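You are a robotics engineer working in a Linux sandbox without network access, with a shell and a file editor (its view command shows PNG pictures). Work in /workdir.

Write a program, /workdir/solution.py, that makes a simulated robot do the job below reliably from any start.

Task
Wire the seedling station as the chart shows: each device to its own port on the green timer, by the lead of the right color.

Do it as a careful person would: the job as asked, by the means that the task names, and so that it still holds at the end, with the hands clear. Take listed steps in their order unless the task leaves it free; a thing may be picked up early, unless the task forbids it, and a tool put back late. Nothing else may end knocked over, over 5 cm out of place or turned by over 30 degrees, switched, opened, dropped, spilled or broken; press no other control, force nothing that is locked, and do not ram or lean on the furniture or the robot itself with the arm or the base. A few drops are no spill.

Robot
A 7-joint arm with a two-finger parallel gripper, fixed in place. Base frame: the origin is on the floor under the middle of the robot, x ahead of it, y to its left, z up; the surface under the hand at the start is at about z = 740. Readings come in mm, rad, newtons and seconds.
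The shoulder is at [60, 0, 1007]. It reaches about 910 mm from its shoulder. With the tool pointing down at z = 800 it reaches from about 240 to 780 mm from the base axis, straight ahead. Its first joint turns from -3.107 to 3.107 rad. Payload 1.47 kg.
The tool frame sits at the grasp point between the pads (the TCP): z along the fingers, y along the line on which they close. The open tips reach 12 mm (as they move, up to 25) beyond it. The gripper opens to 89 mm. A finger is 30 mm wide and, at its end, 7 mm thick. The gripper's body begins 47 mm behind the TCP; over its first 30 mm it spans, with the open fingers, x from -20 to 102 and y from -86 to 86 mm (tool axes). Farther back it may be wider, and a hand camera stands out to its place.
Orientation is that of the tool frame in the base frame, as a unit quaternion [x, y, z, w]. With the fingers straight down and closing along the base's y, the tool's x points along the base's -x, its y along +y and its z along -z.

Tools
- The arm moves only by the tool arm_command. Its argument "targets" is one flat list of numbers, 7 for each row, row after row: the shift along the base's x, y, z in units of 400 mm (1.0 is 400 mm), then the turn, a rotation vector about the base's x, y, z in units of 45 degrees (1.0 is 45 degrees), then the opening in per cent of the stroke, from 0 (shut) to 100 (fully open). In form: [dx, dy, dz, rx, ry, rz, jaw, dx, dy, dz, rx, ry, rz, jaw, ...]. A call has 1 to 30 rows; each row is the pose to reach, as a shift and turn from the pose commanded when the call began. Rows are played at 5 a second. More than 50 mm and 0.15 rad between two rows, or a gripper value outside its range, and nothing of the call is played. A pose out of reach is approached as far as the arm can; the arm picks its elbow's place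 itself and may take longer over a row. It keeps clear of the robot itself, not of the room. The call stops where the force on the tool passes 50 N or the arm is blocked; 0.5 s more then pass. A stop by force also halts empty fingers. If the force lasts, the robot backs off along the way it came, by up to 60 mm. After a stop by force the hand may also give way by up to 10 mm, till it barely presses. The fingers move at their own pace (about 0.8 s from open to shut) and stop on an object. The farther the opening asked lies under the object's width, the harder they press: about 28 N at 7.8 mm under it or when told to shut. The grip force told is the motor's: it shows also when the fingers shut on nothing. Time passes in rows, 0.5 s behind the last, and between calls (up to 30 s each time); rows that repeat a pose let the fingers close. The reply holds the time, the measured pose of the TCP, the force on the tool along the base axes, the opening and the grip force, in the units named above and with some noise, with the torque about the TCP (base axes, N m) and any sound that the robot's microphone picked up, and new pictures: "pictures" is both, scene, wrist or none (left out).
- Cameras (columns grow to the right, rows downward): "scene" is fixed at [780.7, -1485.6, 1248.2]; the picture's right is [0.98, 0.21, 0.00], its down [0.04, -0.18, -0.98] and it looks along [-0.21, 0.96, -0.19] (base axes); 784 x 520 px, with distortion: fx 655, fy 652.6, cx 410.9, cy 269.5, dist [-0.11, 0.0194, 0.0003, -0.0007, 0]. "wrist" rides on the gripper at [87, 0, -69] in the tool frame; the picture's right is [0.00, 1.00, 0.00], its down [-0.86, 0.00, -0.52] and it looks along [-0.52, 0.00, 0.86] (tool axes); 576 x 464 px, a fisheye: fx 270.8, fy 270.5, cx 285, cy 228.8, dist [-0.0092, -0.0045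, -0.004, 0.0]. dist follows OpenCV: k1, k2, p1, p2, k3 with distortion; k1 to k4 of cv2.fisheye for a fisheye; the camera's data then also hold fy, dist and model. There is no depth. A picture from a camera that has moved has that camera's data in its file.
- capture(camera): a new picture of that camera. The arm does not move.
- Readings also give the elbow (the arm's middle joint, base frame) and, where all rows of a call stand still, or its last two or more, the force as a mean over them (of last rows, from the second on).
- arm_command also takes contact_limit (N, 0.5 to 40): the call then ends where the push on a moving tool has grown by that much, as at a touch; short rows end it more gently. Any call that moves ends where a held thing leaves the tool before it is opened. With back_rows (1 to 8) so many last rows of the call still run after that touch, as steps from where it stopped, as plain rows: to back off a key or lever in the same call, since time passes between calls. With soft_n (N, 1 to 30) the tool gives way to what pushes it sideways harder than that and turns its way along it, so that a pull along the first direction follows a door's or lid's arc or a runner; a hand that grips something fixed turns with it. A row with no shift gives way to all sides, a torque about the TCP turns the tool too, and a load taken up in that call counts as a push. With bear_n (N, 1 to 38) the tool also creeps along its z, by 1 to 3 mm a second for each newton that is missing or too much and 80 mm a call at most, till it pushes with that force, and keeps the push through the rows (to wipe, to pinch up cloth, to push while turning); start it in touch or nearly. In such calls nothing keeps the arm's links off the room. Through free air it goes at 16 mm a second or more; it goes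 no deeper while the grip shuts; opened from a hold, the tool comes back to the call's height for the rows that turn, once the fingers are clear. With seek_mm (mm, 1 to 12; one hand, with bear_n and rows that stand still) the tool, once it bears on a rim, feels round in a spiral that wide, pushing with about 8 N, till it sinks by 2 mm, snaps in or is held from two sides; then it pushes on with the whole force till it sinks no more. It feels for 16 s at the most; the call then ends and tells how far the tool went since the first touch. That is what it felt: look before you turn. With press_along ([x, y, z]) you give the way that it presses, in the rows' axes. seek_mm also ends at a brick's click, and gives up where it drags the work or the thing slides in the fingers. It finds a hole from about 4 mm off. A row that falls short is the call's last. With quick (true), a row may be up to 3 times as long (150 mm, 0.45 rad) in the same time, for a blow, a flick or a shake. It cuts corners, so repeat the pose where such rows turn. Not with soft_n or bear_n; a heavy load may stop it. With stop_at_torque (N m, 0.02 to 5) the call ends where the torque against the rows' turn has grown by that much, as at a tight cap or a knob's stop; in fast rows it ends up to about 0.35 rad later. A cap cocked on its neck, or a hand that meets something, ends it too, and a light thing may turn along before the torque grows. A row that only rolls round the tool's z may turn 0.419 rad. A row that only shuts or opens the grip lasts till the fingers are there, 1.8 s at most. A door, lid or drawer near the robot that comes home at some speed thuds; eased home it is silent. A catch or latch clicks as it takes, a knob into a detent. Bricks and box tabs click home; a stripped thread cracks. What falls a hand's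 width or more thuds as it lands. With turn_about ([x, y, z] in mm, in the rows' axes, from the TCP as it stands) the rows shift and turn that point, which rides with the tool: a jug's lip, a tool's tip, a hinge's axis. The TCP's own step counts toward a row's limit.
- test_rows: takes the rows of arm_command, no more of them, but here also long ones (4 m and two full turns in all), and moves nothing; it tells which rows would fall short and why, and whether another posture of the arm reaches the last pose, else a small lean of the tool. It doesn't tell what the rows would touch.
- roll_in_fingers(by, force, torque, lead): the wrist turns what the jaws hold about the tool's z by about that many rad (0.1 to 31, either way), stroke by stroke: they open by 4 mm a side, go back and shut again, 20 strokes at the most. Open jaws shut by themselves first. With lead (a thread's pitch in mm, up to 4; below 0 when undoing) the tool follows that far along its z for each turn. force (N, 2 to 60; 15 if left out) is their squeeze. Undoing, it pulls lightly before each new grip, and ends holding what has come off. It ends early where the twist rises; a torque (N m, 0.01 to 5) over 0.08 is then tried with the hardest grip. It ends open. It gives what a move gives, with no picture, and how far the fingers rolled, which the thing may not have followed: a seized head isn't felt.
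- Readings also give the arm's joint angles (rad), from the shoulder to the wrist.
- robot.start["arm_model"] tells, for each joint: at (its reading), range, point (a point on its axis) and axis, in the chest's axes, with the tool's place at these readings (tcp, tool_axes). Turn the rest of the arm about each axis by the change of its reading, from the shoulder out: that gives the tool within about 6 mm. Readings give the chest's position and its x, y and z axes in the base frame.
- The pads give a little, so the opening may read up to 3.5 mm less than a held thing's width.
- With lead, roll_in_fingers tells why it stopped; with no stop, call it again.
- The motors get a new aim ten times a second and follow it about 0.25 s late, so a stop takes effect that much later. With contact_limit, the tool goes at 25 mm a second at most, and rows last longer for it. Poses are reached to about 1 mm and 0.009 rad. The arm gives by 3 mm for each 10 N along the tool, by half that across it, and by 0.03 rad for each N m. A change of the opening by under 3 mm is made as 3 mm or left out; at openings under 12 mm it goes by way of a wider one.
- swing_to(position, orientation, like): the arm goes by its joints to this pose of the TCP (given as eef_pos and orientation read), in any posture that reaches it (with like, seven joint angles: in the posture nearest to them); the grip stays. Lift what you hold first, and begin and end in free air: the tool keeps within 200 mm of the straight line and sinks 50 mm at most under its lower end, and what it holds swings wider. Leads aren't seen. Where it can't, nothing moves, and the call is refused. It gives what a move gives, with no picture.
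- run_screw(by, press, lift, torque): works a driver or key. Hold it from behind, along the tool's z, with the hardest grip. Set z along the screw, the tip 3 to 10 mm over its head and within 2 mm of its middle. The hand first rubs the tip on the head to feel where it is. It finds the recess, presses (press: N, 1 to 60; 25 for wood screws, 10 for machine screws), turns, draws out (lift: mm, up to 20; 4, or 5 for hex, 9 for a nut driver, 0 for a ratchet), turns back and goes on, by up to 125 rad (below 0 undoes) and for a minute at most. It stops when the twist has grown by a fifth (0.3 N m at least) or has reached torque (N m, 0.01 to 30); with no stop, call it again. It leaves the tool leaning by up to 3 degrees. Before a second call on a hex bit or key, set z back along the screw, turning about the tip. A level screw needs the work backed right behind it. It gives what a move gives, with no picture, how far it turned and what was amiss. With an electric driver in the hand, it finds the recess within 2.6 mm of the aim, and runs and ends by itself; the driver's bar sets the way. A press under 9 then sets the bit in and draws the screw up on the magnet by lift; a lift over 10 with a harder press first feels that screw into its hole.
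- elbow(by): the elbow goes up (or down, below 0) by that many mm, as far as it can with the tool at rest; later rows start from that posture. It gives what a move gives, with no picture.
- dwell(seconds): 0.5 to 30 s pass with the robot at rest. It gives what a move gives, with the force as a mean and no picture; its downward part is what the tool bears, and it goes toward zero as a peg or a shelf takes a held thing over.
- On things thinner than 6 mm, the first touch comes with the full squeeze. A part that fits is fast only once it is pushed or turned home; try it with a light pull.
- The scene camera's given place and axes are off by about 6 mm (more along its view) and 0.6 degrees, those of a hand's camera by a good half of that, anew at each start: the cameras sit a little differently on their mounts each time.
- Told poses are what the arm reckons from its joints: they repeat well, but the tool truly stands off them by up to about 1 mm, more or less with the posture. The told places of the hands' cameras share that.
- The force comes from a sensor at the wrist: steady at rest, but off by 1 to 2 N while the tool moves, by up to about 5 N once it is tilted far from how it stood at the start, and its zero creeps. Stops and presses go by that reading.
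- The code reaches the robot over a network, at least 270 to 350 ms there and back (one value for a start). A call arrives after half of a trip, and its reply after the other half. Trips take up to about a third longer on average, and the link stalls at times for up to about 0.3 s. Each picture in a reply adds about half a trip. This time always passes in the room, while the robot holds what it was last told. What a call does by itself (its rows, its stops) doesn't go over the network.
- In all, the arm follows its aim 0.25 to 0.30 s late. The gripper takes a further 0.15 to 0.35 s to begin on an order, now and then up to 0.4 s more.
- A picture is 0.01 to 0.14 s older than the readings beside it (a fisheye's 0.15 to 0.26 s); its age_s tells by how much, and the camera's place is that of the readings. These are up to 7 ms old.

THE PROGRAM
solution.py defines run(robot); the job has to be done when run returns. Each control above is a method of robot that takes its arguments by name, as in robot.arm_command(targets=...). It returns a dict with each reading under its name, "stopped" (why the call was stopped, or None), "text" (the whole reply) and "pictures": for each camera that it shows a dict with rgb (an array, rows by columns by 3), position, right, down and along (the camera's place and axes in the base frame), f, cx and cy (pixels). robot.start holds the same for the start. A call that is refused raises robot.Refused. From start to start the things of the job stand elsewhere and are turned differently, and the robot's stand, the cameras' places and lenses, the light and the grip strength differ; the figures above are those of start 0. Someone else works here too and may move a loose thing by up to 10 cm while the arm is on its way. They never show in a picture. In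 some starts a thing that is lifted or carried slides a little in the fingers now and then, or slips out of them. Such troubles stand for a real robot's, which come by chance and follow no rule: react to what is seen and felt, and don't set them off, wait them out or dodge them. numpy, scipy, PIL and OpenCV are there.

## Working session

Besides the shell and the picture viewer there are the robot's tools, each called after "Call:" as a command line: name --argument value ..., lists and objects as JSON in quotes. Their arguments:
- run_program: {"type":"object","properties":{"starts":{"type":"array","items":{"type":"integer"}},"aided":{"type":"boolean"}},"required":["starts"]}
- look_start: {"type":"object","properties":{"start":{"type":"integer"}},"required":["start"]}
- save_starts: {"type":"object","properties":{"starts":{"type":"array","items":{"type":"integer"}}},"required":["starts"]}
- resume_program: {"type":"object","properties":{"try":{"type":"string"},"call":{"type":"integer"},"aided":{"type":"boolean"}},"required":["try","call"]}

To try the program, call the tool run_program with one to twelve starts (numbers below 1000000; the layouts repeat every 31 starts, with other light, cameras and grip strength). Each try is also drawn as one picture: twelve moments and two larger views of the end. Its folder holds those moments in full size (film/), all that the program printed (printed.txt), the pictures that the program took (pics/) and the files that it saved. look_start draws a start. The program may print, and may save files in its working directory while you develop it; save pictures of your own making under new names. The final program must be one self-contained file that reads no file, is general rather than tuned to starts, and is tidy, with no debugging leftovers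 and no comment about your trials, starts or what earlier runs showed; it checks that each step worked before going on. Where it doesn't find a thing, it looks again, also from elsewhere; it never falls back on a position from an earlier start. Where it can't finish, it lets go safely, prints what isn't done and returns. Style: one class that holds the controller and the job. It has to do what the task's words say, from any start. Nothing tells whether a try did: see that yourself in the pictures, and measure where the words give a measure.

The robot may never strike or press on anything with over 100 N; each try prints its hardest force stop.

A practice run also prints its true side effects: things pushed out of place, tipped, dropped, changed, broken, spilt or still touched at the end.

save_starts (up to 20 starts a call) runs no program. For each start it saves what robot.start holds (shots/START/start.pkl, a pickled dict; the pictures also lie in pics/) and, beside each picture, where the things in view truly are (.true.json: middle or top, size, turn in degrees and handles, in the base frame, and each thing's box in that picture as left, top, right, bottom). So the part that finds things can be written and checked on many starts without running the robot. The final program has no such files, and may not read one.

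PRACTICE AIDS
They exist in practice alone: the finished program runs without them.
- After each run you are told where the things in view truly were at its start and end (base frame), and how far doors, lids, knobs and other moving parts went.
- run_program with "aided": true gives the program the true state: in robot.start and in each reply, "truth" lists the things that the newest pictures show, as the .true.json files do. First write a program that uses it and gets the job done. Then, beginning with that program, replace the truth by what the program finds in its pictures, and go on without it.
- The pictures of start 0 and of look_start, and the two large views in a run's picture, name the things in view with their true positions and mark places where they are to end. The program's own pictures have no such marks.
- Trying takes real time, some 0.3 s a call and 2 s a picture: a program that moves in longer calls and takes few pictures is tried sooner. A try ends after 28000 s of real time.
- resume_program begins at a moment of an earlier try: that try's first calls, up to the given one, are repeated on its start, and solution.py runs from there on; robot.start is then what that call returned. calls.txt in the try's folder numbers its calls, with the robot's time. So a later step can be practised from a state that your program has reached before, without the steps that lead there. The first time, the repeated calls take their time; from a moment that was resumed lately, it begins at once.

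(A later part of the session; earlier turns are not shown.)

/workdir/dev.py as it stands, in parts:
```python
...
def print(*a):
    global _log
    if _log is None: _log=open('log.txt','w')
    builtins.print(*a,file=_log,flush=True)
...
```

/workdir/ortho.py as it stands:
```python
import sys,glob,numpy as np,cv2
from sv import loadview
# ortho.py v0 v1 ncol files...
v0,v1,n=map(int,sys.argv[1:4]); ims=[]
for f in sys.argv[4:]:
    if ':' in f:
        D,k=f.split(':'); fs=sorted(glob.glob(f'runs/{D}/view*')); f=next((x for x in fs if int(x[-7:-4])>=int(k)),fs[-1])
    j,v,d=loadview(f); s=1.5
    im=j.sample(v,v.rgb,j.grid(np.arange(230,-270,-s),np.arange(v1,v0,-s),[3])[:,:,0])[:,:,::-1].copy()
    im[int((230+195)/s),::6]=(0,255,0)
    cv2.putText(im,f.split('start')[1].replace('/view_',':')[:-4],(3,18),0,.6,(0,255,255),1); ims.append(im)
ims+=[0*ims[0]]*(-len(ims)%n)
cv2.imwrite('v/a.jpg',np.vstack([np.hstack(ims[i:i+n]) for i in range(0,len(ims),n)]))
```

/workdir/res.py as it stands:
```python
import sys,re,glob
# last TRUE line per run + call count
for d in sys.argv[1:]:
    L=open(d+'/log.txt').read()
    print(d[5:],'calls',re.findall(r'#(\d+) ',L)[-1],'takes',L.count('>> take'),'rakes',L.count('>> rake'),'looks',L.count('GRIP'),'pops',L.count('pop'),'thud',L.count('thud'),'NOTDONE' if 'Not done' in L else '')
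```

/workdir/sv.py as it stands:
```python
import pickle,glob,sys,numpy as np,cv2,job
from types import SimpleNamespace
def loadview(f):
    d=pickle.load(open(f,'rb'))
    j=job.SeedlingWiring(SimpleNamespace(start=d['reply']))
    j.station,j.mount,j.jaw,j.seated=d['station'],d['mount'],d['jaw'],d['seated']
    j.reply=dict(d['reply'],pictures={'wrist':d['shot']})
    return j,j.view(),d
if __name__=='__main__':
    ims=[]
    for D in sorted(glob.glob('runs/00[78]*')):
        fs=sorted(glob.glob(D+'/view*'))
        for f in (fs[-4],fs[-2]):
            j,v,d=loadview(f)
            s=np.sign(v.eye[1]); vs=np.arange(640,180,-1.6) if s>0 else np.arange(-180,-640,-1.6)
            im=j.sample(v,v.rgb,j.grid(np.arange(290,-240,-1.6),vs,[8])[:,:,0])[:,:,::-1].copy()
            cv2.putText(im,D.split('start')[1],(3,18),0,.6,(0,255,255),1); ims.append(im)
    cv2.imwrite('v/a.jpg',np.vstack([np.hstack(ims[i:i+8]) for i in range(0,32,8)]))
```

Call:
run_program --starts '[35,38,40,41,43,47,59,30,39,37,57,60]' --aided true

```text
start 35: the program ran to its end; ended at 778 s after 321 calls; force stops 0; side effects: none; picture: runs/020_start35/film.png
truly, at the start (base frame, mm): red lead middle [584.0, 148.0, 743.0]; red plug middle [651.0, 288.0, 748.0], turned -34.0 degrees; red plug middle [690.0, 260.0, 748.0], turned -34.0 degrees; yellow lead middle [163.0, 655.0, 748.0]; yellow plug middle [214.0, 751.0, 748.0], turned -31.0 degrees; yellow plug middle [255.0, 726.0, 748.0], turned -31.0 degrees; blue lead middle [581.0, 40.0, 744.0]; blue plug middle [678.0, 98.0, 748.0], turned -68.0 degrees; blue plug middle [695.0, 57.0, 748.0], turned -71.0 degrees; white lead middle [-12.0, 542.0, 740.0]; white plug middle [78.0, 666.0, 748.0], turned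 -45.0 degrees; white plug middle [112.0, 632.0, 748.0], turned -45.0 degrees
truly, at the end (base frame, mm): red lead middle [258.0, 398.0, 758.0]; red plug middle [181.0, 559.0, 780.0], turned -45.0 degrees; red plug middle [404.0, 337.0, 780.0], turned -46.0 degrees; yellow lead middle [279.0, 423.0, 760.0]; yellow plug middle [238.0, 502.0, 780.0], turned -44.0 degrees; yellow plug middle [330.0, 409.0, 780.0], turned -45.0 degrees; blue lead middle [334.0, 299.0, 766.0]; blue plug middle [460.0, 281.0, 780.0], turned -45.0 degrees; blue plug middle [367.0, 373.0, 780.0], turned -44.0 degrees; white lead middle [329.0, 264.0, 756.0]; white plug middle [516.0, 224.0, 780.0], turned -45.0 degrees; white plug middle [294.0, 446.0, 780.0], turned -44.0 degrees

start 38: the program ran to its end; ended at 918 s after 339 calls; force stops 0; side effects: none; picture: runs/020_start38/film.png
truly, at the start (base frame, mm): red lead middle [688.0, 21.0, 743.0]; red plug middle [702.0, 177.0, 748.0], turned -18.0 degrees; red plug middle [754.0, 159.0, 749.0], turned -16.0 degrees; yellow lead middle [222.0, 574.0, 743.0]; yellow plug middle [291.0, 658.0, 748.0], turned -41.0 degrees; yellow plug middle [327.0, 627.0, 748.0], turned -41.0 degrees; blue lead middle [700.0, 78.0, 744.0]; blue plug middle [802.0, 133.0, 748.0], turned -73.0 degrees; blue plug middle [813.0, 84.0, 748.0], turned -73.0 degrees; white lead middle [77.0, 647.0, 742.0]; white plug middle [169.0, 770.0, 748.0], turned -46.0 degrees; white plug middle [202.0, 735.0, 748.0], turned -46.0 degrees
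truly, at the end (base frame, mm): red lead middle [319.0, 288.0, 754.0]; red plug middle [475.0, 266.0, 780.0], turned -45.0 degrees; red plug middle [252.0, 487.0, 780.0], turned -42.0 degrees; yellow lead middle [352.0, 345.0, 757.0]; yellow plug middle [308.0, 431.0, 780.0], turned -43.0 degrees; yellow plug middle [401.0, 339.0, 780.0], turned -45.0 degrees; blue lead middle [402.0, 132.0, 703.0]; blue plug middle [530.0, 210.0, 780.0], turned -42.0 degrees; white lead middle [393.0, 197.0, 757.0]; white plug middle [587.0, 154.0, 780.0], turned -45.0 degrees; white plug middle [365.0, 376.0, 780.0], turned -45.0 degrees

start 40: the program ran to its end; ended at 3648 s after 1754 calls; force stops 1, the hardest at 51 N; side effects: none; picture: runs/020_start40/film.png
truly, at the start (base frame, mm): red lead middle [603.0, 78.0, 799.0]; red plug middle [680.0, 169.0, 750.0], turned -51.0 degrees; red plug middle [712.0, 133.0, 748.0], turned -51.0 degrees; yellow lead middle [174.0, 598.0, 743.0]; yellow plug middle [270.0, 661.0, 748.0], turned -69.0 degrees; yellow plug middle [287.0, 617.0, 748.0], turned -69.0 degrees; blue lead middle [640.0, 42.0, 743.0]; blue plug middle [741.0, 96.0, 748.0], turned -74.0 degrees; blue plug middle [754.0, 50.0, 748.0], turned -74.0 degrees; white lead middle [45.0, 586.0, 742.0]; white plug middle [126.0, 717.0, 748.0], turned -41.0 degrees; white plug middle [162.0, 686.0, 748.0], turned -41.0 degrees
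truly, at the end (base frame, mm): red lead middle [259.0, 282.0, 758.0]; red plug middle [129.0, 415.0, 753.0], turned 102.0 degrees; red plug middle [439.0, 230.0, 779.0], turned -65.0 degrees; yellow lead middle [261.0, 282.0, 756.0]; yellow plug middle [366.0, 304.0, 779.0], turned -46.0 degrees; yellow plug middle [274.0, 396.0, 780.0], turned -43.0 degrees; blue lead middle [383.0, 186.0, 761.0]; blue plug middle [402.0, 267.0, 780.0], turned -45.0 degrees; blue plug middle [494.0, 174.0, 780.0], turned -46.0 degrees; white lead middle [368.0, 159.0, 755.0]; white plug middle [551.0, 118.0, 780.0], turned -47.0 degrees; white plug middle [329.0, 340.0, 780.0], turned -44.0 degrees

start 41: the program ran to its end; ended at 1043 s after 383 calls; force stops 0; side effects: none; picture: runs/020_start41/film.png
truly, at the start (base frame, mm): red lead middle [650.0, 177.0, 743.0]; red plug middle [691.0, 325.0, 748.0], turned -25.0 degrees; red plug middle [735.0, 304.0, 748.0], turned -25.0 degrees; yellow lead middle [183.0, 642.0, 745.0]; yellow plug middle [217.0, 738.0, 748.0], turned -12.0 degrees; yellow plug middle [264.0, 728.0, 748.0], turned -12.0 degrees; blue lead middle [695.0, 184.0, 744.0]; blue plug middle [800.0, 240.0, 748.0], turned -69.0 degrees; blue plug middle [804.0, 191.0, 748.0], turned -71.0 degrees; white lead middle [45.0, 641.0, 742.0]; white plug middle [97.0, 786.0, 748.0], turned -29.0 degrees; white plug middle [139.0, 763.0, 748.0], turned -29.0 degrees
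truly, at the end (base frame, mm): red lead middle [231.0, 372.0, 760.0]; red plug middle [404.0, 337.0, 780.0], turned -45.0 degrees; red plug middle [181.0, 559.0, 780.0], turned -44.0 degrees; yellow lead middle [270.0, 458.0, 767.0]; yellow plug middle [238.0, 503.0, 780.0], turned -45.0 degrees; yellow plug middle [330.0, 410.0, 780.0], turned -45.0 degrees; blue lead middle [280.0, 281.0, 745.0]; blue plug middle [459.0, 281.0, 780.0], turned -48.0 degrees; white lead middle [330.0, 263.0, 759.0]; white plug middle [516.0, 224.0, 780.0], turned -45.0 degrees; white plug middle [293.0, 446.0, 780.0], turned -44.0 degrees

start 43: the program ran to its end; ended at 844 s after 321 calls; force stops 0; side effects: none; picture: runs/020_start43/film.png
truly, at the start (base frame, mm): red lead middle [650.0, 46.0, 742.0]; red plug middle [711.0, 174.0, 748.0], turned -16.0 degrees; red plug middle [757.0, 161.0, 748.0], turned -16.0 degrees; yellow lead middle [205.0, 558.0, 742.0]; yellow plug middle [264.0, 651.0, 748.0], turned -37.0 degrees; yellow plug middle [302.0, 623.0, 748.0], turned -37.0 degrees; blue lead middle [670.0, -22.0, 743.0]; blue plug middle [735.0, 71.0, 748.0], turned -47.0 degrees; blue plug middle [768.0, 36.0, 748.0], turned -47.0 degrees; white lead middle [110.0, 573.0, 742.0]; white plug middle [146.0, 722.0, 748.0], turned -23.0 degrees; white plug middle [190.0, 703.0, 748.0], turned -23.0 degrees
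truly, at the end (base frame, mm): red lead middle [332.0, 334.0, 757.0]; red plug middle [252.0, 489.0, 780.0], turned -45.0 degrees; red plug middle [475.0, 266.0, 780.0], turned -45.0 degrees; yellow lead middle [346.0, 349.0, 759.0]; yellow plug middle [309.0, 432.0, 780.0], turned -45.0 degrees; yellow plug middle [401.0, 339.0, 780.0], turned -45.0 degrees; blue lead middle [411.0, 232.0, 763.0]; blue plug middle [531.0, 210.0, 780.0], turned -45.0 degrees; blue plug middle [438.0, 303.0, 780.0], turned -45.0 degrees; white lead middle [402.0, 194.0, 755.0]; white plug middle [587.0, 153.0, 780.0], turned -45.0 degrees; white plug middle [365.0, 376.0, 780.0], turned -45.0 degrees

start 47: the program ran to its end; ended at 1211 s after 413 calls; force stops 0; side effects: none; picture: runs/020_start47/film.png
truly, at the start (base frame, mm): red lead middle [611.0, 234.0, 820.0]; red plug middle [687.0, 269.0, 748.0], turned -72.0 degrees; red plug middle [702.0, 223.0, 748.0], turned -72.0 degrees; yellow lead middle [165.0, 568.0, 743.0]; yellow plug middle [207.0, 671.0, 748.0], turned -28.0 degrees; yellow plug middle [250.0, 648.0, 748.0], turned -28.0 degrees; blue lead middle [726.0, 178.0, 743.0]; blue plug middle [834.0, 214.0, 748.0], turned -84.0 degrees; blue plug middle [839.0, 166.0, 748.0], turned -84.0 degrees; white lead middle [60.0, 697.0, 742.0]; white plug middle [174.0, 800.0, 748.0], turned -57.0 degrees; white plug middle [200.0, 760.0, 748.0], turned -57.0 degrees
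truly, at the end (base frame, mm): red lead middle [519.0, 286.0, 821.0]; red plug middle [687.0, 271.0, 749.0], turned -86.0 degrees; red plug middle [440.0, 301.0, 780.0], turned -45.0 degrees; yellow lead middle [282.0, 412.0, 771.0]; yellow plug middle [273.0, 467.0, 780.0], turned -44.0 degrees; yellow plug middle [365.0, 374.0, 780.0], turned -45.0 degrees; blue lead middle [378.0, 249.0, 766.0]; blue plug middle [495.0, 245.0, 780.0], turned -45.0 degrees; blue plug middle [402.0, 337.0, 781.0], turned -45.0 degrees; white lead middle [363.0, 226.0, 756.0]; white plug middle [552.0, 189.0, 780.0], turned -45.0 degrees; white plug middle [329.0, 411.0, 780.0], turned -44.0 degrees

start 59: the program ran to its end; ended at 1205 s after 423 calls; force stops 0; side effects: none; picture: runs/020_start59/film.png
truly, at the start (base frame, mm): red lead middle [491.0, -243.0, 742.0]; red plug middle [644.0, -209.0, 748.0], turned -96.0 degrees; red plug middle [640.0, -256.0, 748.0], turned -96.0 degrees; yellow lead middle [415.0, 475.0, 743.0]; yellow plug middle [527.0, 453.0, 748.0], turned -113.0 degrees; yellow plug middle [508.0, 409.0, 748.0], turned -113.0 degrees; blue lead middle [564.0, -389.0, 743.0]; blue plug middle [651.0, -315.0, 748.0], turned -62.0 degrees; blue plug middle [674.0, -357.0, 748.0], turned -62.0 degrees; white lead middle [523.0, 472.0, 747.0]; white plug middle [664.0, 536.0, 748.0], turned -78.0 degrees; white plug middle [674.0, 489.0, 748.0], turned -78.0 degrees
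truly, at the end (base frame, mm): red lead middle [379.0, 158.0, 753.0]; red plug middle [474.0, 317.0, 780.0], turned -90.0 degrees; red plug middle [473.0, 2.0, 779.0], turned -91.0 degrees; yellow lead middle [412.0, 123.0, 767.0]; yellow plug middle [473.0, 106.0, 780.0], turned -91.0 degrees; yellow plug middle [473.0, 236.0, 780.0], turned -87.0 degrees; blue lead middle [387.0, -2.0, 757.0]; blue plug middle [473.0, -76.0, 779.0], turned -92.0 degrees; blue plug middle [474.0, 54.0, 780.0], turned -90.0 degrees; white lead middle [406.0, 15.0, 764.0]; white plug middle [473.0, 157.0, 780.0], turned -87.0 degrees; white plug middle [474.0, -157.0, 780.0], turned -90.0 degrees

start 30: the program ran to its end; ended at 779 s after 292 calls; force stops 0; side effects: none; picture: runs/020_start30/film.png
truly, at the start (base frame, mm): red lead middle [696.0, 42.0, 742.0]; red plug middle [738.0, 191.0, 748.0], turned -25.0 degrees; red plug middle [782.0, 170.0, 748.0], turned -25.0 degrees; yellow lead middle [249.0, 647.0, 743.0]; yellow plug middle [321.0, 737.0, 748.0], turned -51.0 degrees; yellow plug middle [351.0, 699.0, 748.0], turned -51.0 degrees; blue lead middle [749.0, -56.0, 743.0]; blue plug middle [749.0, 59.0, 748.0], turned -12.0 degrees; blue plug middle [796.0, 48.0, 748.0], turned -12.0 degrees; white lead middle [55.0, 709.0, 742.0]; white plug middle [195.0, 772.0, 748.0], turned -75.0 degrees; white plug middle [208.0, 726.0, 748.0], turned -75.0 degrees
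truly, at the end (base frame, mm): red lead middle [344.0, 349.0, 762.0]; red plug middle [287.0, 523.0, 780.0], turned -43.0 degrees; red plug middle [509.0, 301.0, 780.0], turned -47.0 degrees; yellow lead middle [330.0, 353.0, 757.0]; yellow plug middle [436.0, 374.0, 780.0], turned -45.0 degrees; yellow plug middle [344.0, 467.0, 780.0], turned -43.0 degrees; blue lead middle [446.0, 265.0, 763.0]; blue plug middle [566.0, 246.0, 780.0], turned -46.0 degrees; blue plug middle [473.0, 338.0, 780.0], turned -45.0 degrees; white lead middle [422.0, 244.0, 755.0]; white plug middle [623.0, 189.0, 779.0], turned -45.0 degrees; white plug middle [400.0, 411.0, 780.0], turned -45.0 degrees

start 39: the program ran to its end; ended at 958 s after 370 calls; force stops 0; side effects: none; picture: runs/020_start39/film.png
truly, at the start (base frame, mm): red lead middle [655.0, 152.0, 742.0]; red plug middle [747.0, 276.0, 748.0], turned -46.0 degrees; red plug middle [780.0, 242.0, 748.0], turned -46.0 degrees; yellow lead middle [188.0, 645.0, 745.0]; yellow plug middle [280.0, 710.0, 749.0], turned -69.0 degrees; yellow plug middle [298.0, 674.0, 748.0], turned -64.0 degrees; blue lead middle [688.0, 21.0, 743.0]; blue plug middle [719.0, 131.0, 748.0], turned -28.0 degrees; blue plug middle [762.0, 109.0, 748.0], turned -28.0 degrees; white lead middle [180.0, 639.0, 743.0]; white plug middle [210.0, 790.0, 748.0], turned -22.0 degrees; white plug middle [255.0, 774.0, 748.0], turned -21.0 degrees
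truly, at the end (base frame, mm): red lead middle [332.0, 377.0, 764.0]; red plug middle [475.0, 336.0, 780.0], turned -45.0 degrees; red plug middle [252.0, 559.0, 780.0], turned -43.0 degrees; yellow lead middle [337.0, 379.0, 762.0]; yellow plug middle [309.0, 501.0, 780.0], turned -41.0 degrees; yellow plug middle [401.0, 410.0, 780.0], turned -45.0 degrees; blue lead middle [413.0, 278.0, 761.0]; blue plug middle [530.0, 281.0, 780.0], turned -47.0 degrees; blue plug middle [438.0, 373.0, 780.0], turned -45.0 degrees; white lead middle [398.0, 314.0, 776.0]; white plug middle [364.0, 447.0, 780.0], turned -45.0 degrees; white plug middle [587.0, 224.0, 780.0], turned -46.0 degrees

start 37: the program ran to its end; ended at 768 s after 301 calls; force stops 0; side effects: none; picture: runs/020_start37/film.png
truly, at the start (base frame, mm): red lead middle [570.0, 164.0, 742.0]; red plug middle [649.0, 300.0, 748.0], turned -51.0 degrees; red plug middle [679.0, 263.0, 748.0], turned -51.0 degrees; yellow lead middle [68.0, 628.0, 742.0]; yellow plug middle [163.0, 694.0, 748.0], turned -71.0 degrees; yellow plug middle [179.0, 649.0, 748.0], turned -71.0 degrees; blue lead middle [643.0, -20.0, 743.0]; blue plug middle [656.0, 93.0, 748.0], turned -19.0 degrees; blue plug middle [701.0, 78.0, 748.0], turned -19.0 degrees; white lead middle [-103.0, 642.0, 742.0]; white plug middle [34.0, 711.0, 748.0], turned -72.0 degrees; white plug middle [49.0, 665.0, 748.0], turned -72.0 degrees
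truly, at the end (base frame, mm): red lead middle [187.0, 341.0, 755.0]; red plug middle [369.0, 301.0, 780.0], turned -45.0 degrees; red plug middle [146.0, 523.0, 780.0], turned -44.0 degrees; yellow lead middle [246.0, 383.0, 757.0]; yellow plug middle [202.0, 466.0, 779.0], turned -44.0 degrees; yellow plug middle [295.0, 374.0, 779.0], turned -45.0 degrees; blue lead middle [309.0, 234.0, 761.0]; blue plug middle [424.0, 245.0, 780.0], turned -46.0 degrees; blue plug middle [332.0, 338.0, 780.0], turned -45.0 degrees; white lead middle [296.0, 227.0, 758.0]; white plug middle [481.0, 188.0, 779.0], turned -45.0 degrees; white plug middle [259.0, 411.0, 779.0], turned -44.0 degrees

start 57: the program ran to its end; ended at 915 s after 339 calls; force stops 0; side effects: none; picture: runs/020_start57/film.png
truly, at the start (base frame, mm): red lead middle [618.0, 117.0, 742.0]; red plug middle [674.0, 249.0, 748.0], turned -15.0 degrees; red plug middle [721.0, 236.0, 748.0], turned -15.0 degrees; yellow lead middle [149.0, 609.0, 744.0]; yellow plug middle [184.0, 707.0, 748.0], turned -14.0 degrees; yellow plug middle [230.0, 695.0, 748.0], turned -14.0 degrees; blue lead middle [641.0, 17.0, 743.0]; blue plug middle [685.0, 122.0, 748.0], turned -35.0 degrees; blue plug middle [724.0, 95.0, 748.0], turned -35.0 degrees; white lead middle [-134.0, 617.0, 742.0]; white plug middle [-23.0, 724.0, 748.0], turned -55.0 degrees; white plug middle [4.0, 684.0, 748.0], turned -55.0 degrees
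truly, at the end (base frame, mm): red lead middle [188.0, 340.0, 755.0]; red plug middle [368.0, 301.0, 780.0], turned -45.0 degrees; red plug middle [145.0, 523.0, 780.0], turned -44.0 degrees; yellow lead middle [216.0, 414.0, 768.0]; yellow plug middle [203.0, 467.0, 780.0], turned -44.0 degrees; yellow plug middle [295.0, 374.0, 780.0], turned -45.0 degrees; blue lead middle [310.0, 234.0, 760.0]; blue plug middle [424.0, 245.0, 780.0], turned -46.0 degrees; blue plug middle [332.0, 338.0, 780.0], turned -45.0 degrees; white lead middle [296.0, 228.0, 760.0]; white plug middle [480.0, 188.0, 780.0], turned -45.0 degrees; white plug middle [258.0, 411.0, 780.0], turned -45.0 degrees

start 60: the program ran to its end; ended at 868 s after 330 calls; force stops 0; side effects: none; picture: runs/020_start60/film.png
truly, at the start (base frame, mm): red lead middle [596.0, 196.0, 742.0]; red plug middle [658.0, 340.0, 748.0], turned -41.0 degrees; red plug middle [694.0, 308.0, 748.0], turned -41.0 degrees; yellow lead middle [114.0, 653.0, 743.0]; yellow plug middle [190.0, 739.0, 748.0], turned -54.0 degrees; yellow plug middle [218.0, 700.0, 748.0], turned -54.0 degrees; blue lead middle [688.0, 93.0, 743.0]; blue plug middle [738.0, 196.0, 748.0], turned -38.0 degrees; blue plug middle [776.0, 166.0, 748.0], turned -38.0 degrees; white lead middle [-82.0, 549.0, 741.0]; white plug middle [-19.0, 689.0, 748.0], turned -33.0 degrees; white plug middle [21.0, 662.0, 748.0], turned -33.0 degrees
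truly, at the end (base frame, mm): red lead middle [184.0, 339.0, 759.0]; red plug middle [369.0, 301.0, 780.0], turned -45.0 degrees; red plug middle [146.0, 524.0, 780.0], turned -45.0 degrees; yellow lead middle [190.0, 354.0, 759.0]; yellow plug middle [295.0, 375.0, 780.0], turned -45.0 degrees; yellow plug middle [203.0, 467.0, 780.0], turned -45.0 degrees; blue lead middle [310.0, 234.0, 762.0]; blue plug middle [424.0, 245.0, 780.0], turned -46.0 degrees; blue plug middle [332.0, 338.0, 780.0], turned -45.0 degrees; white lead middle [296.0, 228.0, 761.0]; white plug middle [481.0, 189.0, 780.0], turned -45.0 degrees; white plug middle [258.0, 411.0, 780.0], turned -45.0 degrees
```

```bash
cd /workdir; python res.py runs/020*; for s in 38 41; do python br.py runs/020_start$s | cut -c1-240 | grep -v -E "yellow|white" | head -14; done
```

```text
020_start30 calls 292 takes 9 rakes 0 looks 18 pops 0 thud 0 
020_start35 calls 321 takes 10 rakes 0 looks 21 pops 0 thud 0 
020_start37 calls 301 takes 9 rakes 0 looks 18 pops 0 thud 0 
020_start38 calls 339 takes 8 rakes 0 looks 53 pops 0 thud 0 NOTDONE
020_start39 calls 370 takes 13 rakes 1 looks 33 pops 0 thud 0 
020_start40 calls 1754 takes 36 rakes 3 looks 86 pops 0 thud 0 NOTDONE
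020_start41 calls 383 takes 11 rakes 0 looks 63 pops 0 thud 0 NOTDONE
020_start43 calls 321 takes 9 rakes 1 looks 20 pops 0 thud 0 
020_start47 calls 413 takes 10 rakes 6 looks 69 pops 0 thud 0 NOTDONE
020_start57 calls 339 takes 12 rakes 0 looks 26 pops 0 thud 0 
020_start59 calls 423 takes 13 rakes 0 looks 68 pops 0 thud 0 
020_start60 calls 330 takes 12 rakes 0 looks 24 pops 0 thud 0 
== runs/020_start38

#82 x2 (red,cord,[-70,-383,4,27,0,0],22,c8.7p[81,-301,28],m0.83 s0.30,173,to,[-175,-425,24]) 
#96 x2 (red,direct,[-24,-353,13,29,15,0],32,c1.2p[-19,-350,29],m0.84 s0.21)  plug_in=True
#126 x2 (red,direct,[-91,-254,13,4,15,0],32,c1.0p[-85,-253,4],m0.86 s0.23)  plug_in=True [#157  [-115,190,275,51,-0,-0]F[-0,-0,-0] w26.7 OOR MAST's body]
#164 x3 (blue,direct,[-174,-139,9,271,15,0],32,c16.4p[-174,-145,271],m0.82 s0.21)  plug_in=True
[-0.  -1.7 -1.4  0.4 -1.  -1.2 -2.3] inspect=True
[-0.3 -2.1 -1.6  0.  -0.9 -1.8 -2.4] inspect=True
[-0.1 -2.3 -1.4  0.1 -1.  -1.5 -2.3] inspect=True
Not done: the blue lead is not plugged into the timer PROBE socket. (+24 looks, #339)
== runs/020_start41

#125 x2 (red,cord,[13,-407,4,21,0,0],22,c8.8p[192,-335,20],m0.81 s0.12,193,to,[-75,-500,33]) 
#138 x2 (red,direct,[81,-352,9,32,15,0],32,c1.1p[86,-349,32],m0.83 s0.21)  plug_in=True
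#174 x2 (red,direct,[90,-399,13,16,15,0],32,c1.1p[95,-398,16],m0.86 s0.23)  plug_in=True
#217 x7 (blue,direct,[-142,-119,9,267,15,0],32,c3.0p[-143,-125,267],m0.81 s0.22)  plug_in=True
[ 0.5 -0.8 -0.7 -0.6 -0.3  0.5 -1.8] inspect=True
[-1.  -1.3 -0.8 -0.1 -0.5  0.4 -1.7] inspect=True
[-0.4 -0.8 -1.2 -1.9 -0.2  0.6 -1.6] inspect=True
Not done: the blue lead is not plugged into the timer PROBE socket. (+24 looks, #383)
```

```bash
cd /workdir && tr(){ grep -E "TRUE" runs/$1/log.txt | awk -v a=$2 -v b=$3 '{n=substr($1,2)+0} n>=a&&n<=b' | sed -E "s/ arm_ t=[0-9.]+//; s/, /,/g; s/\.[0-9]//g; s/ F=.*TRUE//; s/ [$4]\[[^ ]*//g" | awk '{k=$0; sub(/^ *#[0-9]+ at=[^ ]*/,"",k); if(k!=p)print; p=k}' | cut -c1-200; }; tr 020_start38 80 200 yw; echo; tr 020_start41 120 250 yw;  python ortho.py -560 100 4 020_start38:94 020_start38:124 020_start38:160 020_start38:195 020_start41:136 020_start41:172 020_start41:210 020_start41:250
```

```text
  #81 at=[-3,-417,189,-22,0,0] r[83,-301,8]/27/89 r[107,-351,9]/29/87 b[122,-403,8]/-28/90 b[95,-445,8]/-28/90
  #95 at=[-3,-416,190,-22,-0,-0] r[-17,-349,8]/29/90 r[46,-373,8]/26/90 b[111,-406,8]/-10/90 b[96,-446,8]/-20/90
  #110 at=[-42,-77,43,0,15,0] r[-33,-78,39]/-0/90 r[-88,-254,8]/8/90 b[-93,-304,8]/-72/90 b[-132,-297,9]/-73/88
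  #125 at=[-4,-416,189,-22,0,-0] r[-15,-78,40]/-0/90 r[-84,-253,8]/5/90 b[-95,-303,8]/-77/90 b[-134,-294,9]/-80/88
  #145 at=[-40,234,45,0,15,14] r[-15,-78,40]/-0/90 r[-32,236,40]/-0/90 b[-170,-157,8]/-55/90 b[-226,42,-187]/-151/3
  #160 at=[-4,-416,189,-22,-0,0] r[-15,-78,40]/-0/90 r[-16,236,40]/2/90 b[-173,-145,8]/-45/90 b[-205,52,-202]/-157/4
  #178 at=[-41,-157,42,-0,14,-14] r[-15,-78,40]/-0/90 r[-16,236,40]/3/91 b[-35,-158,41]/-0/90 b[-231,14,-127]/-160/2
  #194 at=[-59,-180,169,-45,0,0] r[-15,-78,40]/-0/90 r[-16,236,40]/3/91 b[-16,-156,40]/1/90 b[-192,-114,-207]/-103/4

  #124 at=[0,-419,189,-15,0,0] r[179,-289,8]/20/90 r[195,-335,8]/20/90 b[196,-426,8]/-24/90 b[164,-464,8]/-26/90
  #137 at=[0,-419,189,-15,0,-0] r[87,-348,8]/32/90 r[92,-397,8]/35/90 b[172,-428,8]/-4/90 b[163,-472,8]/-11/90
  #157 at=[-41,-77,41,0,14,2] r[-34,-77,40]/-0/90 r[97,-398,8]/19/90 b[172,-429,8]/-5/90 b[163,-472,8]/-9/90
  #173 at=[-0,-420,189,-14,0,0] r[-16,-78,40]/-0/90 r[97,-398,8]/19/90 b[172,-429,8]/-5/90 b[163,-472,8]/-9/90
  #191 at=[-41,234,45,-0,15,19] r[-15,-77,40]/-0/90 r[-35,237,41]/-0/89 b[-142,-133,8]/-91/90 b[-193,-115,8]/-94/90
  #209 at=[-0,-419,190,-14,0,0] r[-15,-77,40]/-0/90 r[-16,237,40]/-0/90 b[-142,-129,8]/-93/90 b[-193,-108,8]/-97/90
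  #240 at=[-40,-156,41,0,15,-7] r[-15,-77,40]/-0/90 r[-16,237,40]/-0/90 b[-31,-157,40]/-0/90 b[-230,61,-111]/163/3
```

View /workdir/v/a.jpg

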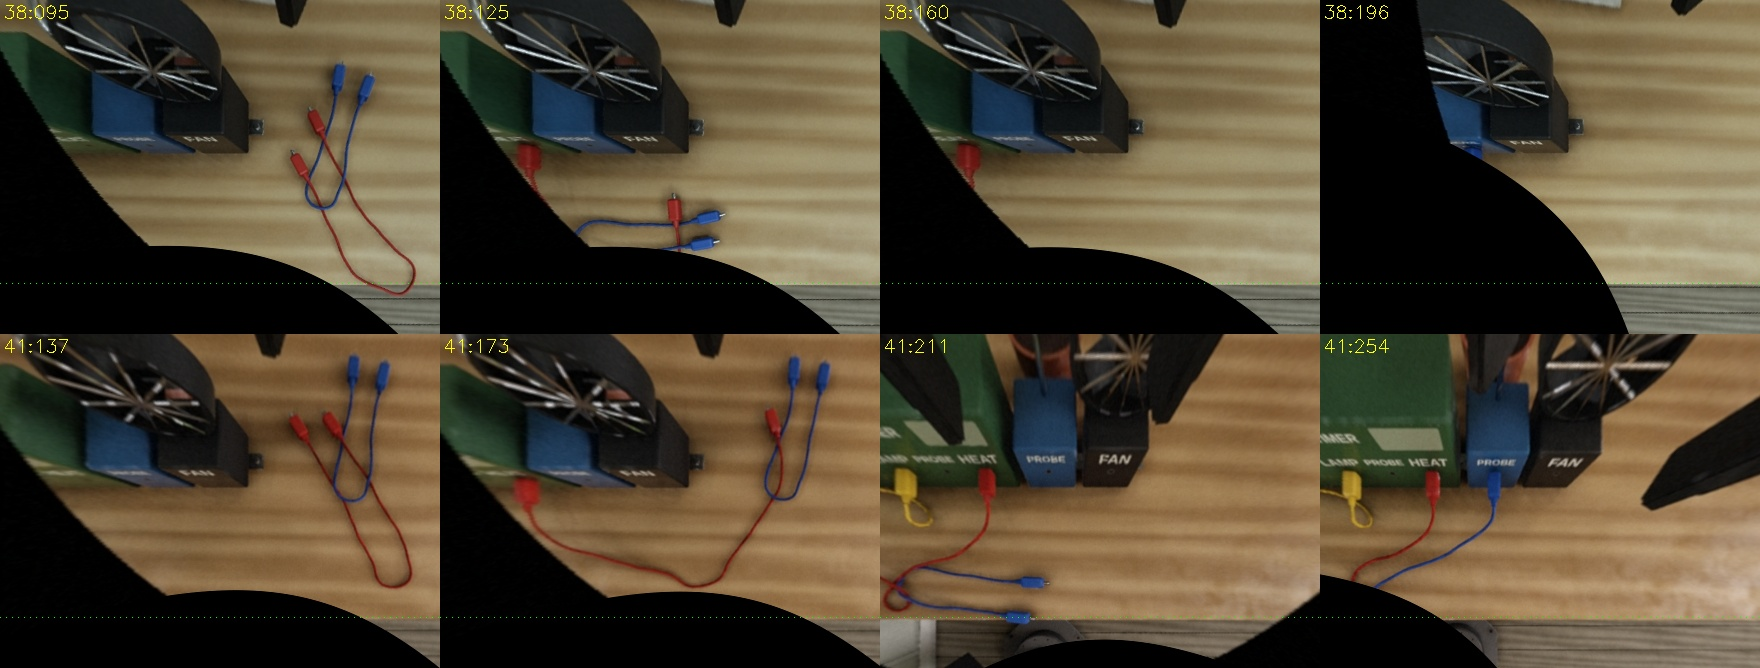

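```bash
cd /workdir && python br.py runs/020_start47 | cut -c1-200 | grep -v -E "yellow|white|blue" | head -12;  python br.py runs/020_start40 | cut -c1-420 | grep -v -E "yellow|white|blue" | head -12; grep -n "stops so far" runs/020_start40/log.txt | cut -c1-220 | head -3
```

```text
== runs/020_start47

#87 x2 (red,rake,[132,-302,16,492,0,-45],0,c13.0p[113,-319,332],m0.80 s0.38,0,to,[80,-350,492])  rake=True
#96 x2 (red,rake,[90,-345,16,495,0,-45],0,c8.3p[75,-360,315],m0.83 s0.37,0,to,[41,-396,496])  rake=True
#106 x2 (red,rake,[98,-349,16,475,0,-45],0,c9.0p[75,-359,315],m0.82 s0.39,0,to,[35,-379,475])  rake=True
#115 x2 (red,rake,[68,-353,16,484,0,-45],0,c8.3p[51,-365,304],m0.81 s0.37,0,to,[11,-393,484])  rake=True
#123 x2 (red,rake,[73,-361,16,462,0,-45],0,c9.0p[49,-366,302],m0.80 s0.39,0,to,[5,-376,462])  rake=True
#132 x2 (redp[-18,-375,5,447,0,0],26,c7.8p[-18,-375,267],m0.83 s0.40,0,to,[-75,-400,87]) 
#145 x2 (red,direct,[-64,-377,8,238,10,0],32,c16.2p[-68,-382,238],m0.82 s0.24)  plug_in=True
[2.3 2.5 0.8 0.7 1.6 1.6 0.4] inspect=True
[2.1 2.  1.1 1.3 2.1 1.8 0.3] inspect=True
[ 2.1  2.2  0.5  0.6  1.3  2.  -0.1] inspect=True
== runs/020_start40

#150 x3 (redp[107,-338,6,353,-6,0],26,c9.4p[107,-338,353],m0.84 s0.36,0,to,[25,-450,-7]) 
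#163 x2 (red,direct,[25,-437,9,348,15,0],32,c2.9p[31,-438,348],m0.80 s0.18)  plug_in=True
#196 x2 (redp[27,-303,16,3,24,18],26,c9.9p[45,-302,3],m0.84 s0.15,0,to,[0,-425,3])  take=False
#205 x2 (red,rake,[50,-297,24,332,0,45],0,c12.1p[47,-302,2],m0.84 s0.21,0,to,[18,-360,332])  rake=True
#213 x2 (red,rake,[44,-289,21,336,0,45],0,c13.4p[37,-306,-3],m0.83 s0.18,0,to,[17,-354,337])  rake=True
#222 x3 (red,rake,[32,-295,15,350,0,30],0,c10.9p[28,-315,350],m0.82 s0.32,0,to,[20,-364,350])  rake=False
#229 x2 (redp[26,-316,17,372,24,6],38,c10.0p[26,-316,347],m0.82 s0.20,0,to,[0,-425,12]) 
#244 x2 (red,direct,[0,-422,9,0,15,0],32,c0.3p[6,-421,0],m0.83 s0.20)  [#276 push_home [-25,235,43,0,14,14]F[-1,0,0] w15.9 stops so far: 3 | stopped in row 1: the arm was blocked (arm near the robot's body)] push_home=False [#293 push_home [-15,235,43,-0,23,13]F[-36,-0,3] w15.9 stops so far: 4, the hardest at 51 N | stopped in row 3: the force on the tool passed its ] push_home=False push_home=False push_home=False i
#368 x5 (red,direct,[-125,178,9,6,15,0],32,c0.8p[-119,179,6],m0.80 s0.20)  take=False
#376 x2 (red,direct,[-126,180,9,5,15,0],32,c4.8p[-120,180,5],m0.76 s0.23)  take=False
63:  #54 arm_ t=128.3 at=[-25.6, 156.6, 39.8, -0.0, 14.3, -0.2] F=[-38.4, 2.4, 2.4] w=15.9 q137=1.2,-0.1,-2.6  stops so far: 1 | stopped in row 3: the arm was blocked; the commanded pose is now the measured one
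64:  #55 arm_ t=129.8 at=[-25.5, 156.6, 39.5, 0.0, 15.0, -0.1] F=[-2.2, -1.7, -1.3] w=15.9 q137=1.2,-0.1,-2.6  stops so far: 1
66:  #56 arm_ t=131.6 at=[-40.8, 156.6, 39.8, 0.1, 15.3, 0.0] F=[-0.1, 0.1, 0.1] w=15.9 q137=1.2,-0.2,-2.5  stops so far: 1
```

```bash
cd /workdir && cat > p.sh <<'EOF'
# p.sh run a b [width]
awk -v a=$2 -v b=$3 '/^  #/{n=substr($1,2)+0} n>=a&&n<=b' runs/$1/log.txt | sed -E 's/ t=[0-9.]+//; s/, /,/g; s/; the commanded.*//; s/the force on the tool changed by as much as was asked/touch/; s/ q137=[^ ]*//; s/stops so far: [0-9]+(,the hardest at [0-9]+ N)?//; s/ arm_//; s/^ +//' | cut -c1-${4:-150}
EOF
sh p.sh 020_start40 38 70 | grep -v -E "^(<<|>>)"; sh p.sh 020_start40 258 296 | grep -v -E "^(<<|>>)" | awk 'NR<8||NR%2==0'; grep -c "push_home False" runs/020_start40/log.txt;  grep -c "push_home True" runs/020_start40/log.txt
```

```text
#38 at=[-31.3,157.0,39.7,-0.3,14.4,-0.2] F=[-0.8,-1.5,-4.0] w=15.9  
#39 at=[-30.7,156.7,39.4,0.2,15.1,-0.1] F=[-5.2,-0.9,-1.9] w=15.9  
#40 at=[-29.6,156.6,39.4,0.3,15.0,-0.1] F=[-9.2,-0.8,0.2] w=15.9  
#41 at=[-29.3,156.6,39.6,0.2,14.8,-0.2] F=[-11.9,-0.9,0.3] w=15.9  
#42 at=[-29.2,156.7,39.7,0.2,14.6,0.2] F=[-16.9,0.5,0.7] w=15.9  
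#43 at=[-28.7,156.8,39.8,0.0,14.6,0.1] F=[-20.8,0.6,2.3] w=15.9  
#44 at=[-28.6,156.8,39.8,-0.0,14.5,-0.3] F=[-22.0,0.6,-0.1] w=15.9  
#45 at=[-28.3,156.9,39.6,-0.1,15.0,0.0] F=[-27.6,-0.7,2.6] w=15.9  
#46 at=[-28.1,156.9,39.9,0.0,14.7,0.0] F=[-30.1,0.0,1.4] w=15.9  
#47 at=[-27.5,156.7,39.9,-0.0,14.3,-0.2] F=[-33.4,0.5,1.1] w=15.9  
#48 at=[-27.4,156.6,39.7,0.1,14.8,-0.2] F=[-35.9,0.1,1.3] w=15.9  
#49 at=[-27.2,156.5,39.8,0.4,14.7,-0.2] F=[-37.3,1.0,1.6] w=15.9  
#50 at=[-27.2,156.6,39.7,0.1,15.0,0.1] F=[-38.8,0.9,3.0] w=15.9  
#51 at=[-27.0,156.6,39.9,0.0,14.6,-0.1] F=[-39.0,1.8,3.5] w=15.9  
#52 at=[-25.9,156.5,39.6,0.0,14.7,-0.2] F=[-39.2,2.4,3.3] w=15.9  
#53 at=[-25.7,156.6,39.5,-0.2,14.9,0.1] F=[-38.5,1.2,2.7] w=15.9  
#54 at=[-25.6,156.6,39.8,-0.0,14.3,-0.2] F=[-38.4,2.4,2.4] w=15.9   | stopped in row 3: the arm was blocked
#55 at=[-25.5,156.6,39.5,0.0,15.0,-0.1] F=[-2.2,-1.7,-1.3] w=15.9  
#56 at=[-40.8,156.6,39.8,0.1,15.3,0.0] F=[-0.1,0.1,0.1] w=15.9  
#57 at=[-40.8,156.8,39.0,-0.0,22.9,0.0] F=[-0.4,0.5,0.0] w=15.9 PIC  | TRUE r[112,-291,10]/-6/96 r[109,-339,8]/-6/90 y[18,324,8]/15/90 y[-35,157,36]/0
#58 at=[-28.7,157.0,37.6,-0.2,23.1,-0.3] F=[-0.6,-1.3,-1.8] w=15.9   | stopped in row 6: touch
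#59 at=[-28.7,157.0,37.6,-0.2,23.1,-0.3] F=[-0.2,-2.0,-2.7] w=15.9  
#60 at=[-28.7,156.8,37.7,0.2,23.2,0.1] F=[-4.7,-1.6,-0.6] w=15.9  
#61 at=[-28.3,156.7,37.7,0.3,22.9,0.1] F=[-7.3,-1.1,-0.6] w=15.9  
#62 at=[-28.1,156.9,37.7,-0.0,22.9,0.2] F=[-12.5,-1.0,1.6] w=15.9  
#63 at=[-28.1,156.8,37.8,0.1,22.7,-0.0] F=[-16.2,-0.8,2.2] w=15.9  
#64 at=[-27.9,156.9,37.9,0.0,22.7,-0.3] F=[-19.4,-0.1,2.2] w=15.9  
#65 at=[-27.7,156.7,37.9,0.1,22.9,0.0] F=[-22.8,-0.3,2.6] w=15.9  
#66 at=[-27.6,156.7,38.1,0.1,22.6,0.0] F=[-25.5,0.3,1.4] w=15.9  
#67 at=[-27.6,156.7,38.2,0.3,22.5,0.0] F=[-31.1,0.3,2.6] w=15.9  
#68 at=[-27.6,156.9,38.0,-0.0,22.8,-0.4] F=[-33.5,0.4,2.1] w=15.9  
#69 at=[-27.5,156.7,38.2,0.2,22.5,-0.1] F=[-37.6,0.7,1.9] w=15.9  
#70 at=[-27.3,156.8,37.9,-0.0,23.0,0.1] F=[-38.3,-0.0,2.4] w=15.9  
#258 elbo at=[-120.0,229.3,70.3,74.1,14.8,-0.2] F=[-0.4,0.7,1.1] w=15.9  out of reach,approached as far as the arm can: row 1 | 
#259 at=[-53.9,229.7,68.0,0.1,15.2,14.3] F=[-0.6,0.7,0.9] w=15.9  
#260 at=[-54.5,229.2,68.9,0.2,14.9,13.8] F=[-0.8,0.6,1.2] w=15.9  
#261 at=[-47.5,236.7,40.8,0.0,15.0,14.2] F=[-0.6,0.6,1.2] w=15.9  
#262 at=[-41.0,236.2,40.9,-0.2,15.3,13.9] F=[-0.5,0.6,1.1] w=15.9 PIC  | TRUE r[-35,237,37]/17/86 r[-15,-77,40]/-14/90 y[-15,26,39]/0/92 y[-16,157,40]
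#263 at=[-31.7,236.3,41.1,0.1,15.0,14.1] F=[-1.3,0.8,1.2] w=15.9   | stopped in row 6: touch
#264 at=[-31.7,235.9,41.9,0.0,15.1,14.1] F=[-1.1,0.6,1.1] w=15.9  
#265 at=[-31.7,236.2,41.5,0.2,14.6,14.1] F=[-4.6,0.7,1.4] w=15.9  
#267 at=[-31.7,236.2,41.4,0.2,14.7,14.2] F=[-14.0,0.1,2.0] w=15.9  
#269 at=[-31.7,236.3,41.4,-0.1,14.6,14.1] F=[-23.1,0.2,2.8] w=15.9  
#271 at=[-31.7,236.3,41.5,-0.0,14.4,13.9] F=[-31.4,0.1,3.0] w=15.9  
#273 at=[-29.4,236.2,41.9,0.0,15.0,14.1] F=[-36.5,-0.0,2.9] w=15.9  
#275 at=[-25.1,235.5,44.1,0.1,14.9,14.1] F=[-37.0,-0.2,2.9] w=15.9  
#277 at=[-25.1,235.8,43.5,0.0,14.6,14.0] F=[-2.9,0.2,0.8] w=15.9  
#279 at=[-40.9,237.1,39.3,-0.2,23.2,14.1] F=[-0.8,0.6,1.0] w=15.9 PIC  | TRUE r[-40,238,35]/15/86 r[-15,-77,40]/-1/90 y[-15,26,39]/-1/92 y[-16,157,40]
#281 at=[-26.2,235.9,39.5,-0.2,23.2,14.1] F=[-1.2,0.8,1.0] w=15.9  
#283 at=[-26.2,236.1,39.4,-0.1,22.2,13.8] F=[-10.5,-0.3,2.5] w=15.9  
#285 at=[-26.1,236.1,39.3,0.0,22.5,13.9] F=[-18.6,-0.2,2.3] w=15.9  
#287 at=[-26.1,236.0,39.2,0.3,22.6,13.9] F=[-29.8,-0.6,3.8] w=15.9  
#289 at=[-26.1,236.2,39.1,-0.1,22.8,13.9] F=[-36.3,0.8,1.7] w=15.9  
#291 at=[-20.9,235.8,41.0,0.1,23.1,14.0] F=[-36.2,0.1,1.8] w=15.9  
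#293 at=[-15.3,235.1,43.9,-0.2,23.1,13.8] F=[-36.8,-0.3,3.7] w=15.9   | stopped in row 3: the force on the tool passed its limit at 51 N (the readings
#295 at=[-30.2,235.0,43.2,-0.2,23.1,13.8] F=[-0.4,0.7,1.2] w=15.9  
54
7
```

```bash
cd /workdir && cat > ph.py <<'EOF'
import sys,re,numpy as np
for d in sys.argv[1:]:
    rows=[];out=[];on=False;pre=None
    for l in open(d+'/log.txt'):
        m=re.search(r'#(\d+) arm_ .*at=(\[.*?\]) F=(\[.*?\]) w=(\S+)',l)
        if m and 'TRUE' in l: pre=(m,l)
        if l.startswith('>> push_home'): rows=[];on=True
        elif l.startswith('<< push_home'):
            on=False; P=np.array([r[1] for r in rows]);F=np.array([r[2] for r in rows]); at=np.array(eval(pre[0][2]))
            T=[(np.array(eval(a)),b,c) for a,b,c in re.findall(r'[a-z](\[-?\d+,-?\d+,-?\d+\])/(-?\d+)/(\d+)',pre[1])]
            t=min(T,key=lambda t:np.linalg.norm(t[0]-at[:3])) if T else None
            k=F[:,0].argmin()
            out.append(f"#{rows[0][0]} v{at[1]:.0f} t{at[4]:.0f} r{at[5]:.0f} {'OK' if 'True' in l else 'NO'} F{-F[k,0]:.0f} u{P[0,0]:.0f}>{P[k,0]:.0f}>{P[:,0].max():.0f} h{P[0,2]:.0f}>{P[k,2]:.0f}"+(f" plug{(t[0]-[at[0],at[1],0]).round().astype(int).tolist()}/{t[1]}/{t[2]}".replace(', ',',') if t else ''))
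        elif on and m: rows.append((m[1],eval(m[2]),eval(m[3])))
    print(d); print('\n'.join(out))
EOF
python ph.py runs/020_start40 | head -28
```

```text
runs/020_start40
#37 v158 t15 r0 NO F39 u-31>-26>-26 h40>40 plug[7,-1,39]/0/99
#58 v157 t23 r0 NO F39 u-29>-27>-26 h38>38 plug[6,0,36]/0/103
#79 v158 t7 r-0 OK F26 u-28>-23>-19 h45>45 plug[3,0,39]/0/87
#133 v26 t15 r-2 OK F13 u-32>-28>-24 h41>41 plug[8,1,39]/0/92
#180 v-78 t15 r0 OK F20 u-30>-25>-21 h42>42 plug[6,0,40]/38/90
#263 v236 t15 r14 NO F37 u-32>-28>-25 h41>43 plug[6,1,37]/17/86
#280 v237 t23 r14 NO F38 u-26>-25>-15 h40>40 plug[1,1,35]/15/86
#297 v236 t7 r16 NO F2 u-24>-15>-15 h43>45 plug[-9,0,43]/68/58
#306 v237 t30 r16 NO F9 u-24>-16>-16 h37>39 plug[-9,1,33]/35/80
#409 v-158 t15 r-0 OK F14 u-30>-27>-24 h41>42 plug[7,0,40]/-1/90
#453 v-26 t15 r-6 OK F18 u-31>-28>-25 h41>41 plug[9,0,40]/0/90
#484 v78 t15 r-0 OK F18 u-26>-23>-19 h41>41 plug[4,1,40]/0/90
#521 v-236 t15 r-16 OK F21 u-30>-25>-22 h42>42 plug[7,0,39]/0/91
#578 v237 t15 r0 NO F39 u-26>-22>-20 h41>42 plug[2,0,46]/89/72
#599 v236 t23 r0 NO F40 u-24>-17>-16 h40>39 plug[-1,0,44]/89/80
#620 v237 t7 r0 NO F38 u-24>-16>-16 h43>45 plug[-3,0,49]/89/65
#641 v236 t30 r-0 NO F9 u-24>-16>-16 h37>38 plug[-6,1,41]/91/86
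#681 v236 t15 r-0 NO F23 u-24>-16>-16 h42>44 plug[-6,1,45]/88/72
#695 v236 t23 r0 NO F27 u-24>-16>-16 h40>41 plug[-6,1,43]/87/80
#710 v237 t8 r-0 NO F26 u-24>-16>-16 h45>46 plug[-4,0,49]/90/64
#725 v237 t30 r0 NO F12 u-24>-15>-15 h38>39 plug[-7,0,40]/88/87
#931 v236 t15 r-0 NO F40 u-26>-15>-15 h40>42 plug[3,1,44]/158/78
#952 v237 t23 r-0 NO F18 u-25>-16>-16 h37>40 plug[-4,0,38]/-118/90
#965 v236 t7 r-0 NO F40 u-24>-16>-16 h41>45 plug[-5,0,42]/90/75
#986 v236 t30 r-0 NO F21 u-24>-16>-16 h36>38 plug[-6,1,34]/-91/96
#1028 v236 t14 r0 NO F40 u-24>-16>-16 h42>44 plug[-4,0,44]/89/73
#1047 v237 t23 r-0 NO F24 u-24>-16>-16 h40>42 plug[-5,0,42]/91/81
```

```bash
cd /workdir && python ph.py runs/01[245]_* runs/020_start{3*,41,43,47,5*,60} > /tmp/ph.txt; grep -c OK /tmp/ph.txt; awk '/^runs/{r=$0;next} /NO/{print r,$0; f=1; next} f{print "      then",$0; f=0}' /tmp/ph.txt | sed 's/runs\///' | head -40; grep OK /tmp/ph.txt | python -c "
import sys,re,numpy as np
R=np.array([[float(x) for x in re.search(r'r(-?\d+) OK F(\d+) u(-?\d+)>(-?\d+)>(-?\d+) h.*plug\[(-?\d+),(-?\d+),(-?\d+)\]/-?\d+/(\d+)',l).groups()] for l in sys.stdin if 'plug' in l])
for n,c in (('F',R[:,1]),('first contact centre',R[:,2]+R[:,5]),('offset',R[:,5]),('dv',R[:,6]),('h',R[:,7]),('pitch',R[:,8])): print(n,np.percentile(c,[0,1,5,25,50,75,95,99,100]))
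"
```

```text
339
012_start10 #279 v-26 t10 r-0 NO F36 u-31>-24>-24 h41>40 plug[6,1,40]/144/90
012_start10 #316 v-26 t10 r0 NO F36 u-30>-24>-24 h40>40 plug[6,1,40]/106/90
012_start10 #358 v-26 t10 r-0 NO F36 u-28>-24>-24 h41>41 plug[6,1,40]/4/90
012_start10 #393 v-26 t10 r-0 NO F38 u-31>-24>-24 h40>40 plug[8,0,41]/76/90
      then #436 v-25 t10 r-0 OK F8 u-28>-26>-22 h40>41 plug[6,0,40]/140/90
012_start4 #216 v236 t10 r-0 NO F37 u-31>-27>-27 h42>42 plug[7,0,42]/-0/81
012_start4 #252 v236 t10 r-0 NO F37 u-31>-28>-28 h40>40 plug[8,0,44]/-0/81
      then #354 v-157 t10 r0 OK F11 u-28>-26>-23 h41>41 plug[7,0,40]/-0/90
015_start7 #534 v236 t15 r-0 NO F39 u-30>-25>-25 h48>49 plug[6,0,43]/0/78
      then #555 v236 t23 r-0 OK F38 u-29>-22>-19 h45>44 plug[4,0,42]/0/84
020_start59 #73 v25 t15 r8 NO F0 u-31>-32>-31 h45>45 plug[7,1,40]/-0/90
      then #79 v26 t23 r8 OK F38 u-32>-27>-17 h40>40 plug[8,1,41]/-0/98
F [ 8.    8.   10.   13.   17.   21.   25.   32.72 38.  ]
first contact centre [-33. -27. -26. -25. -25. -24. -22. -21. -21.]
offset [ 1.   2.   3.9  6.   6.   7.   9.  10.  13. ]
dv [-2. -1. -1.  0.  0.  0.  1.  2.  3.]
h [37. 38. 39. 40. 40. 40. 41. 41. 42.]
pitch [84.   87.   89.   90.   90.   90.   93.   96.62 98.  ]
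```

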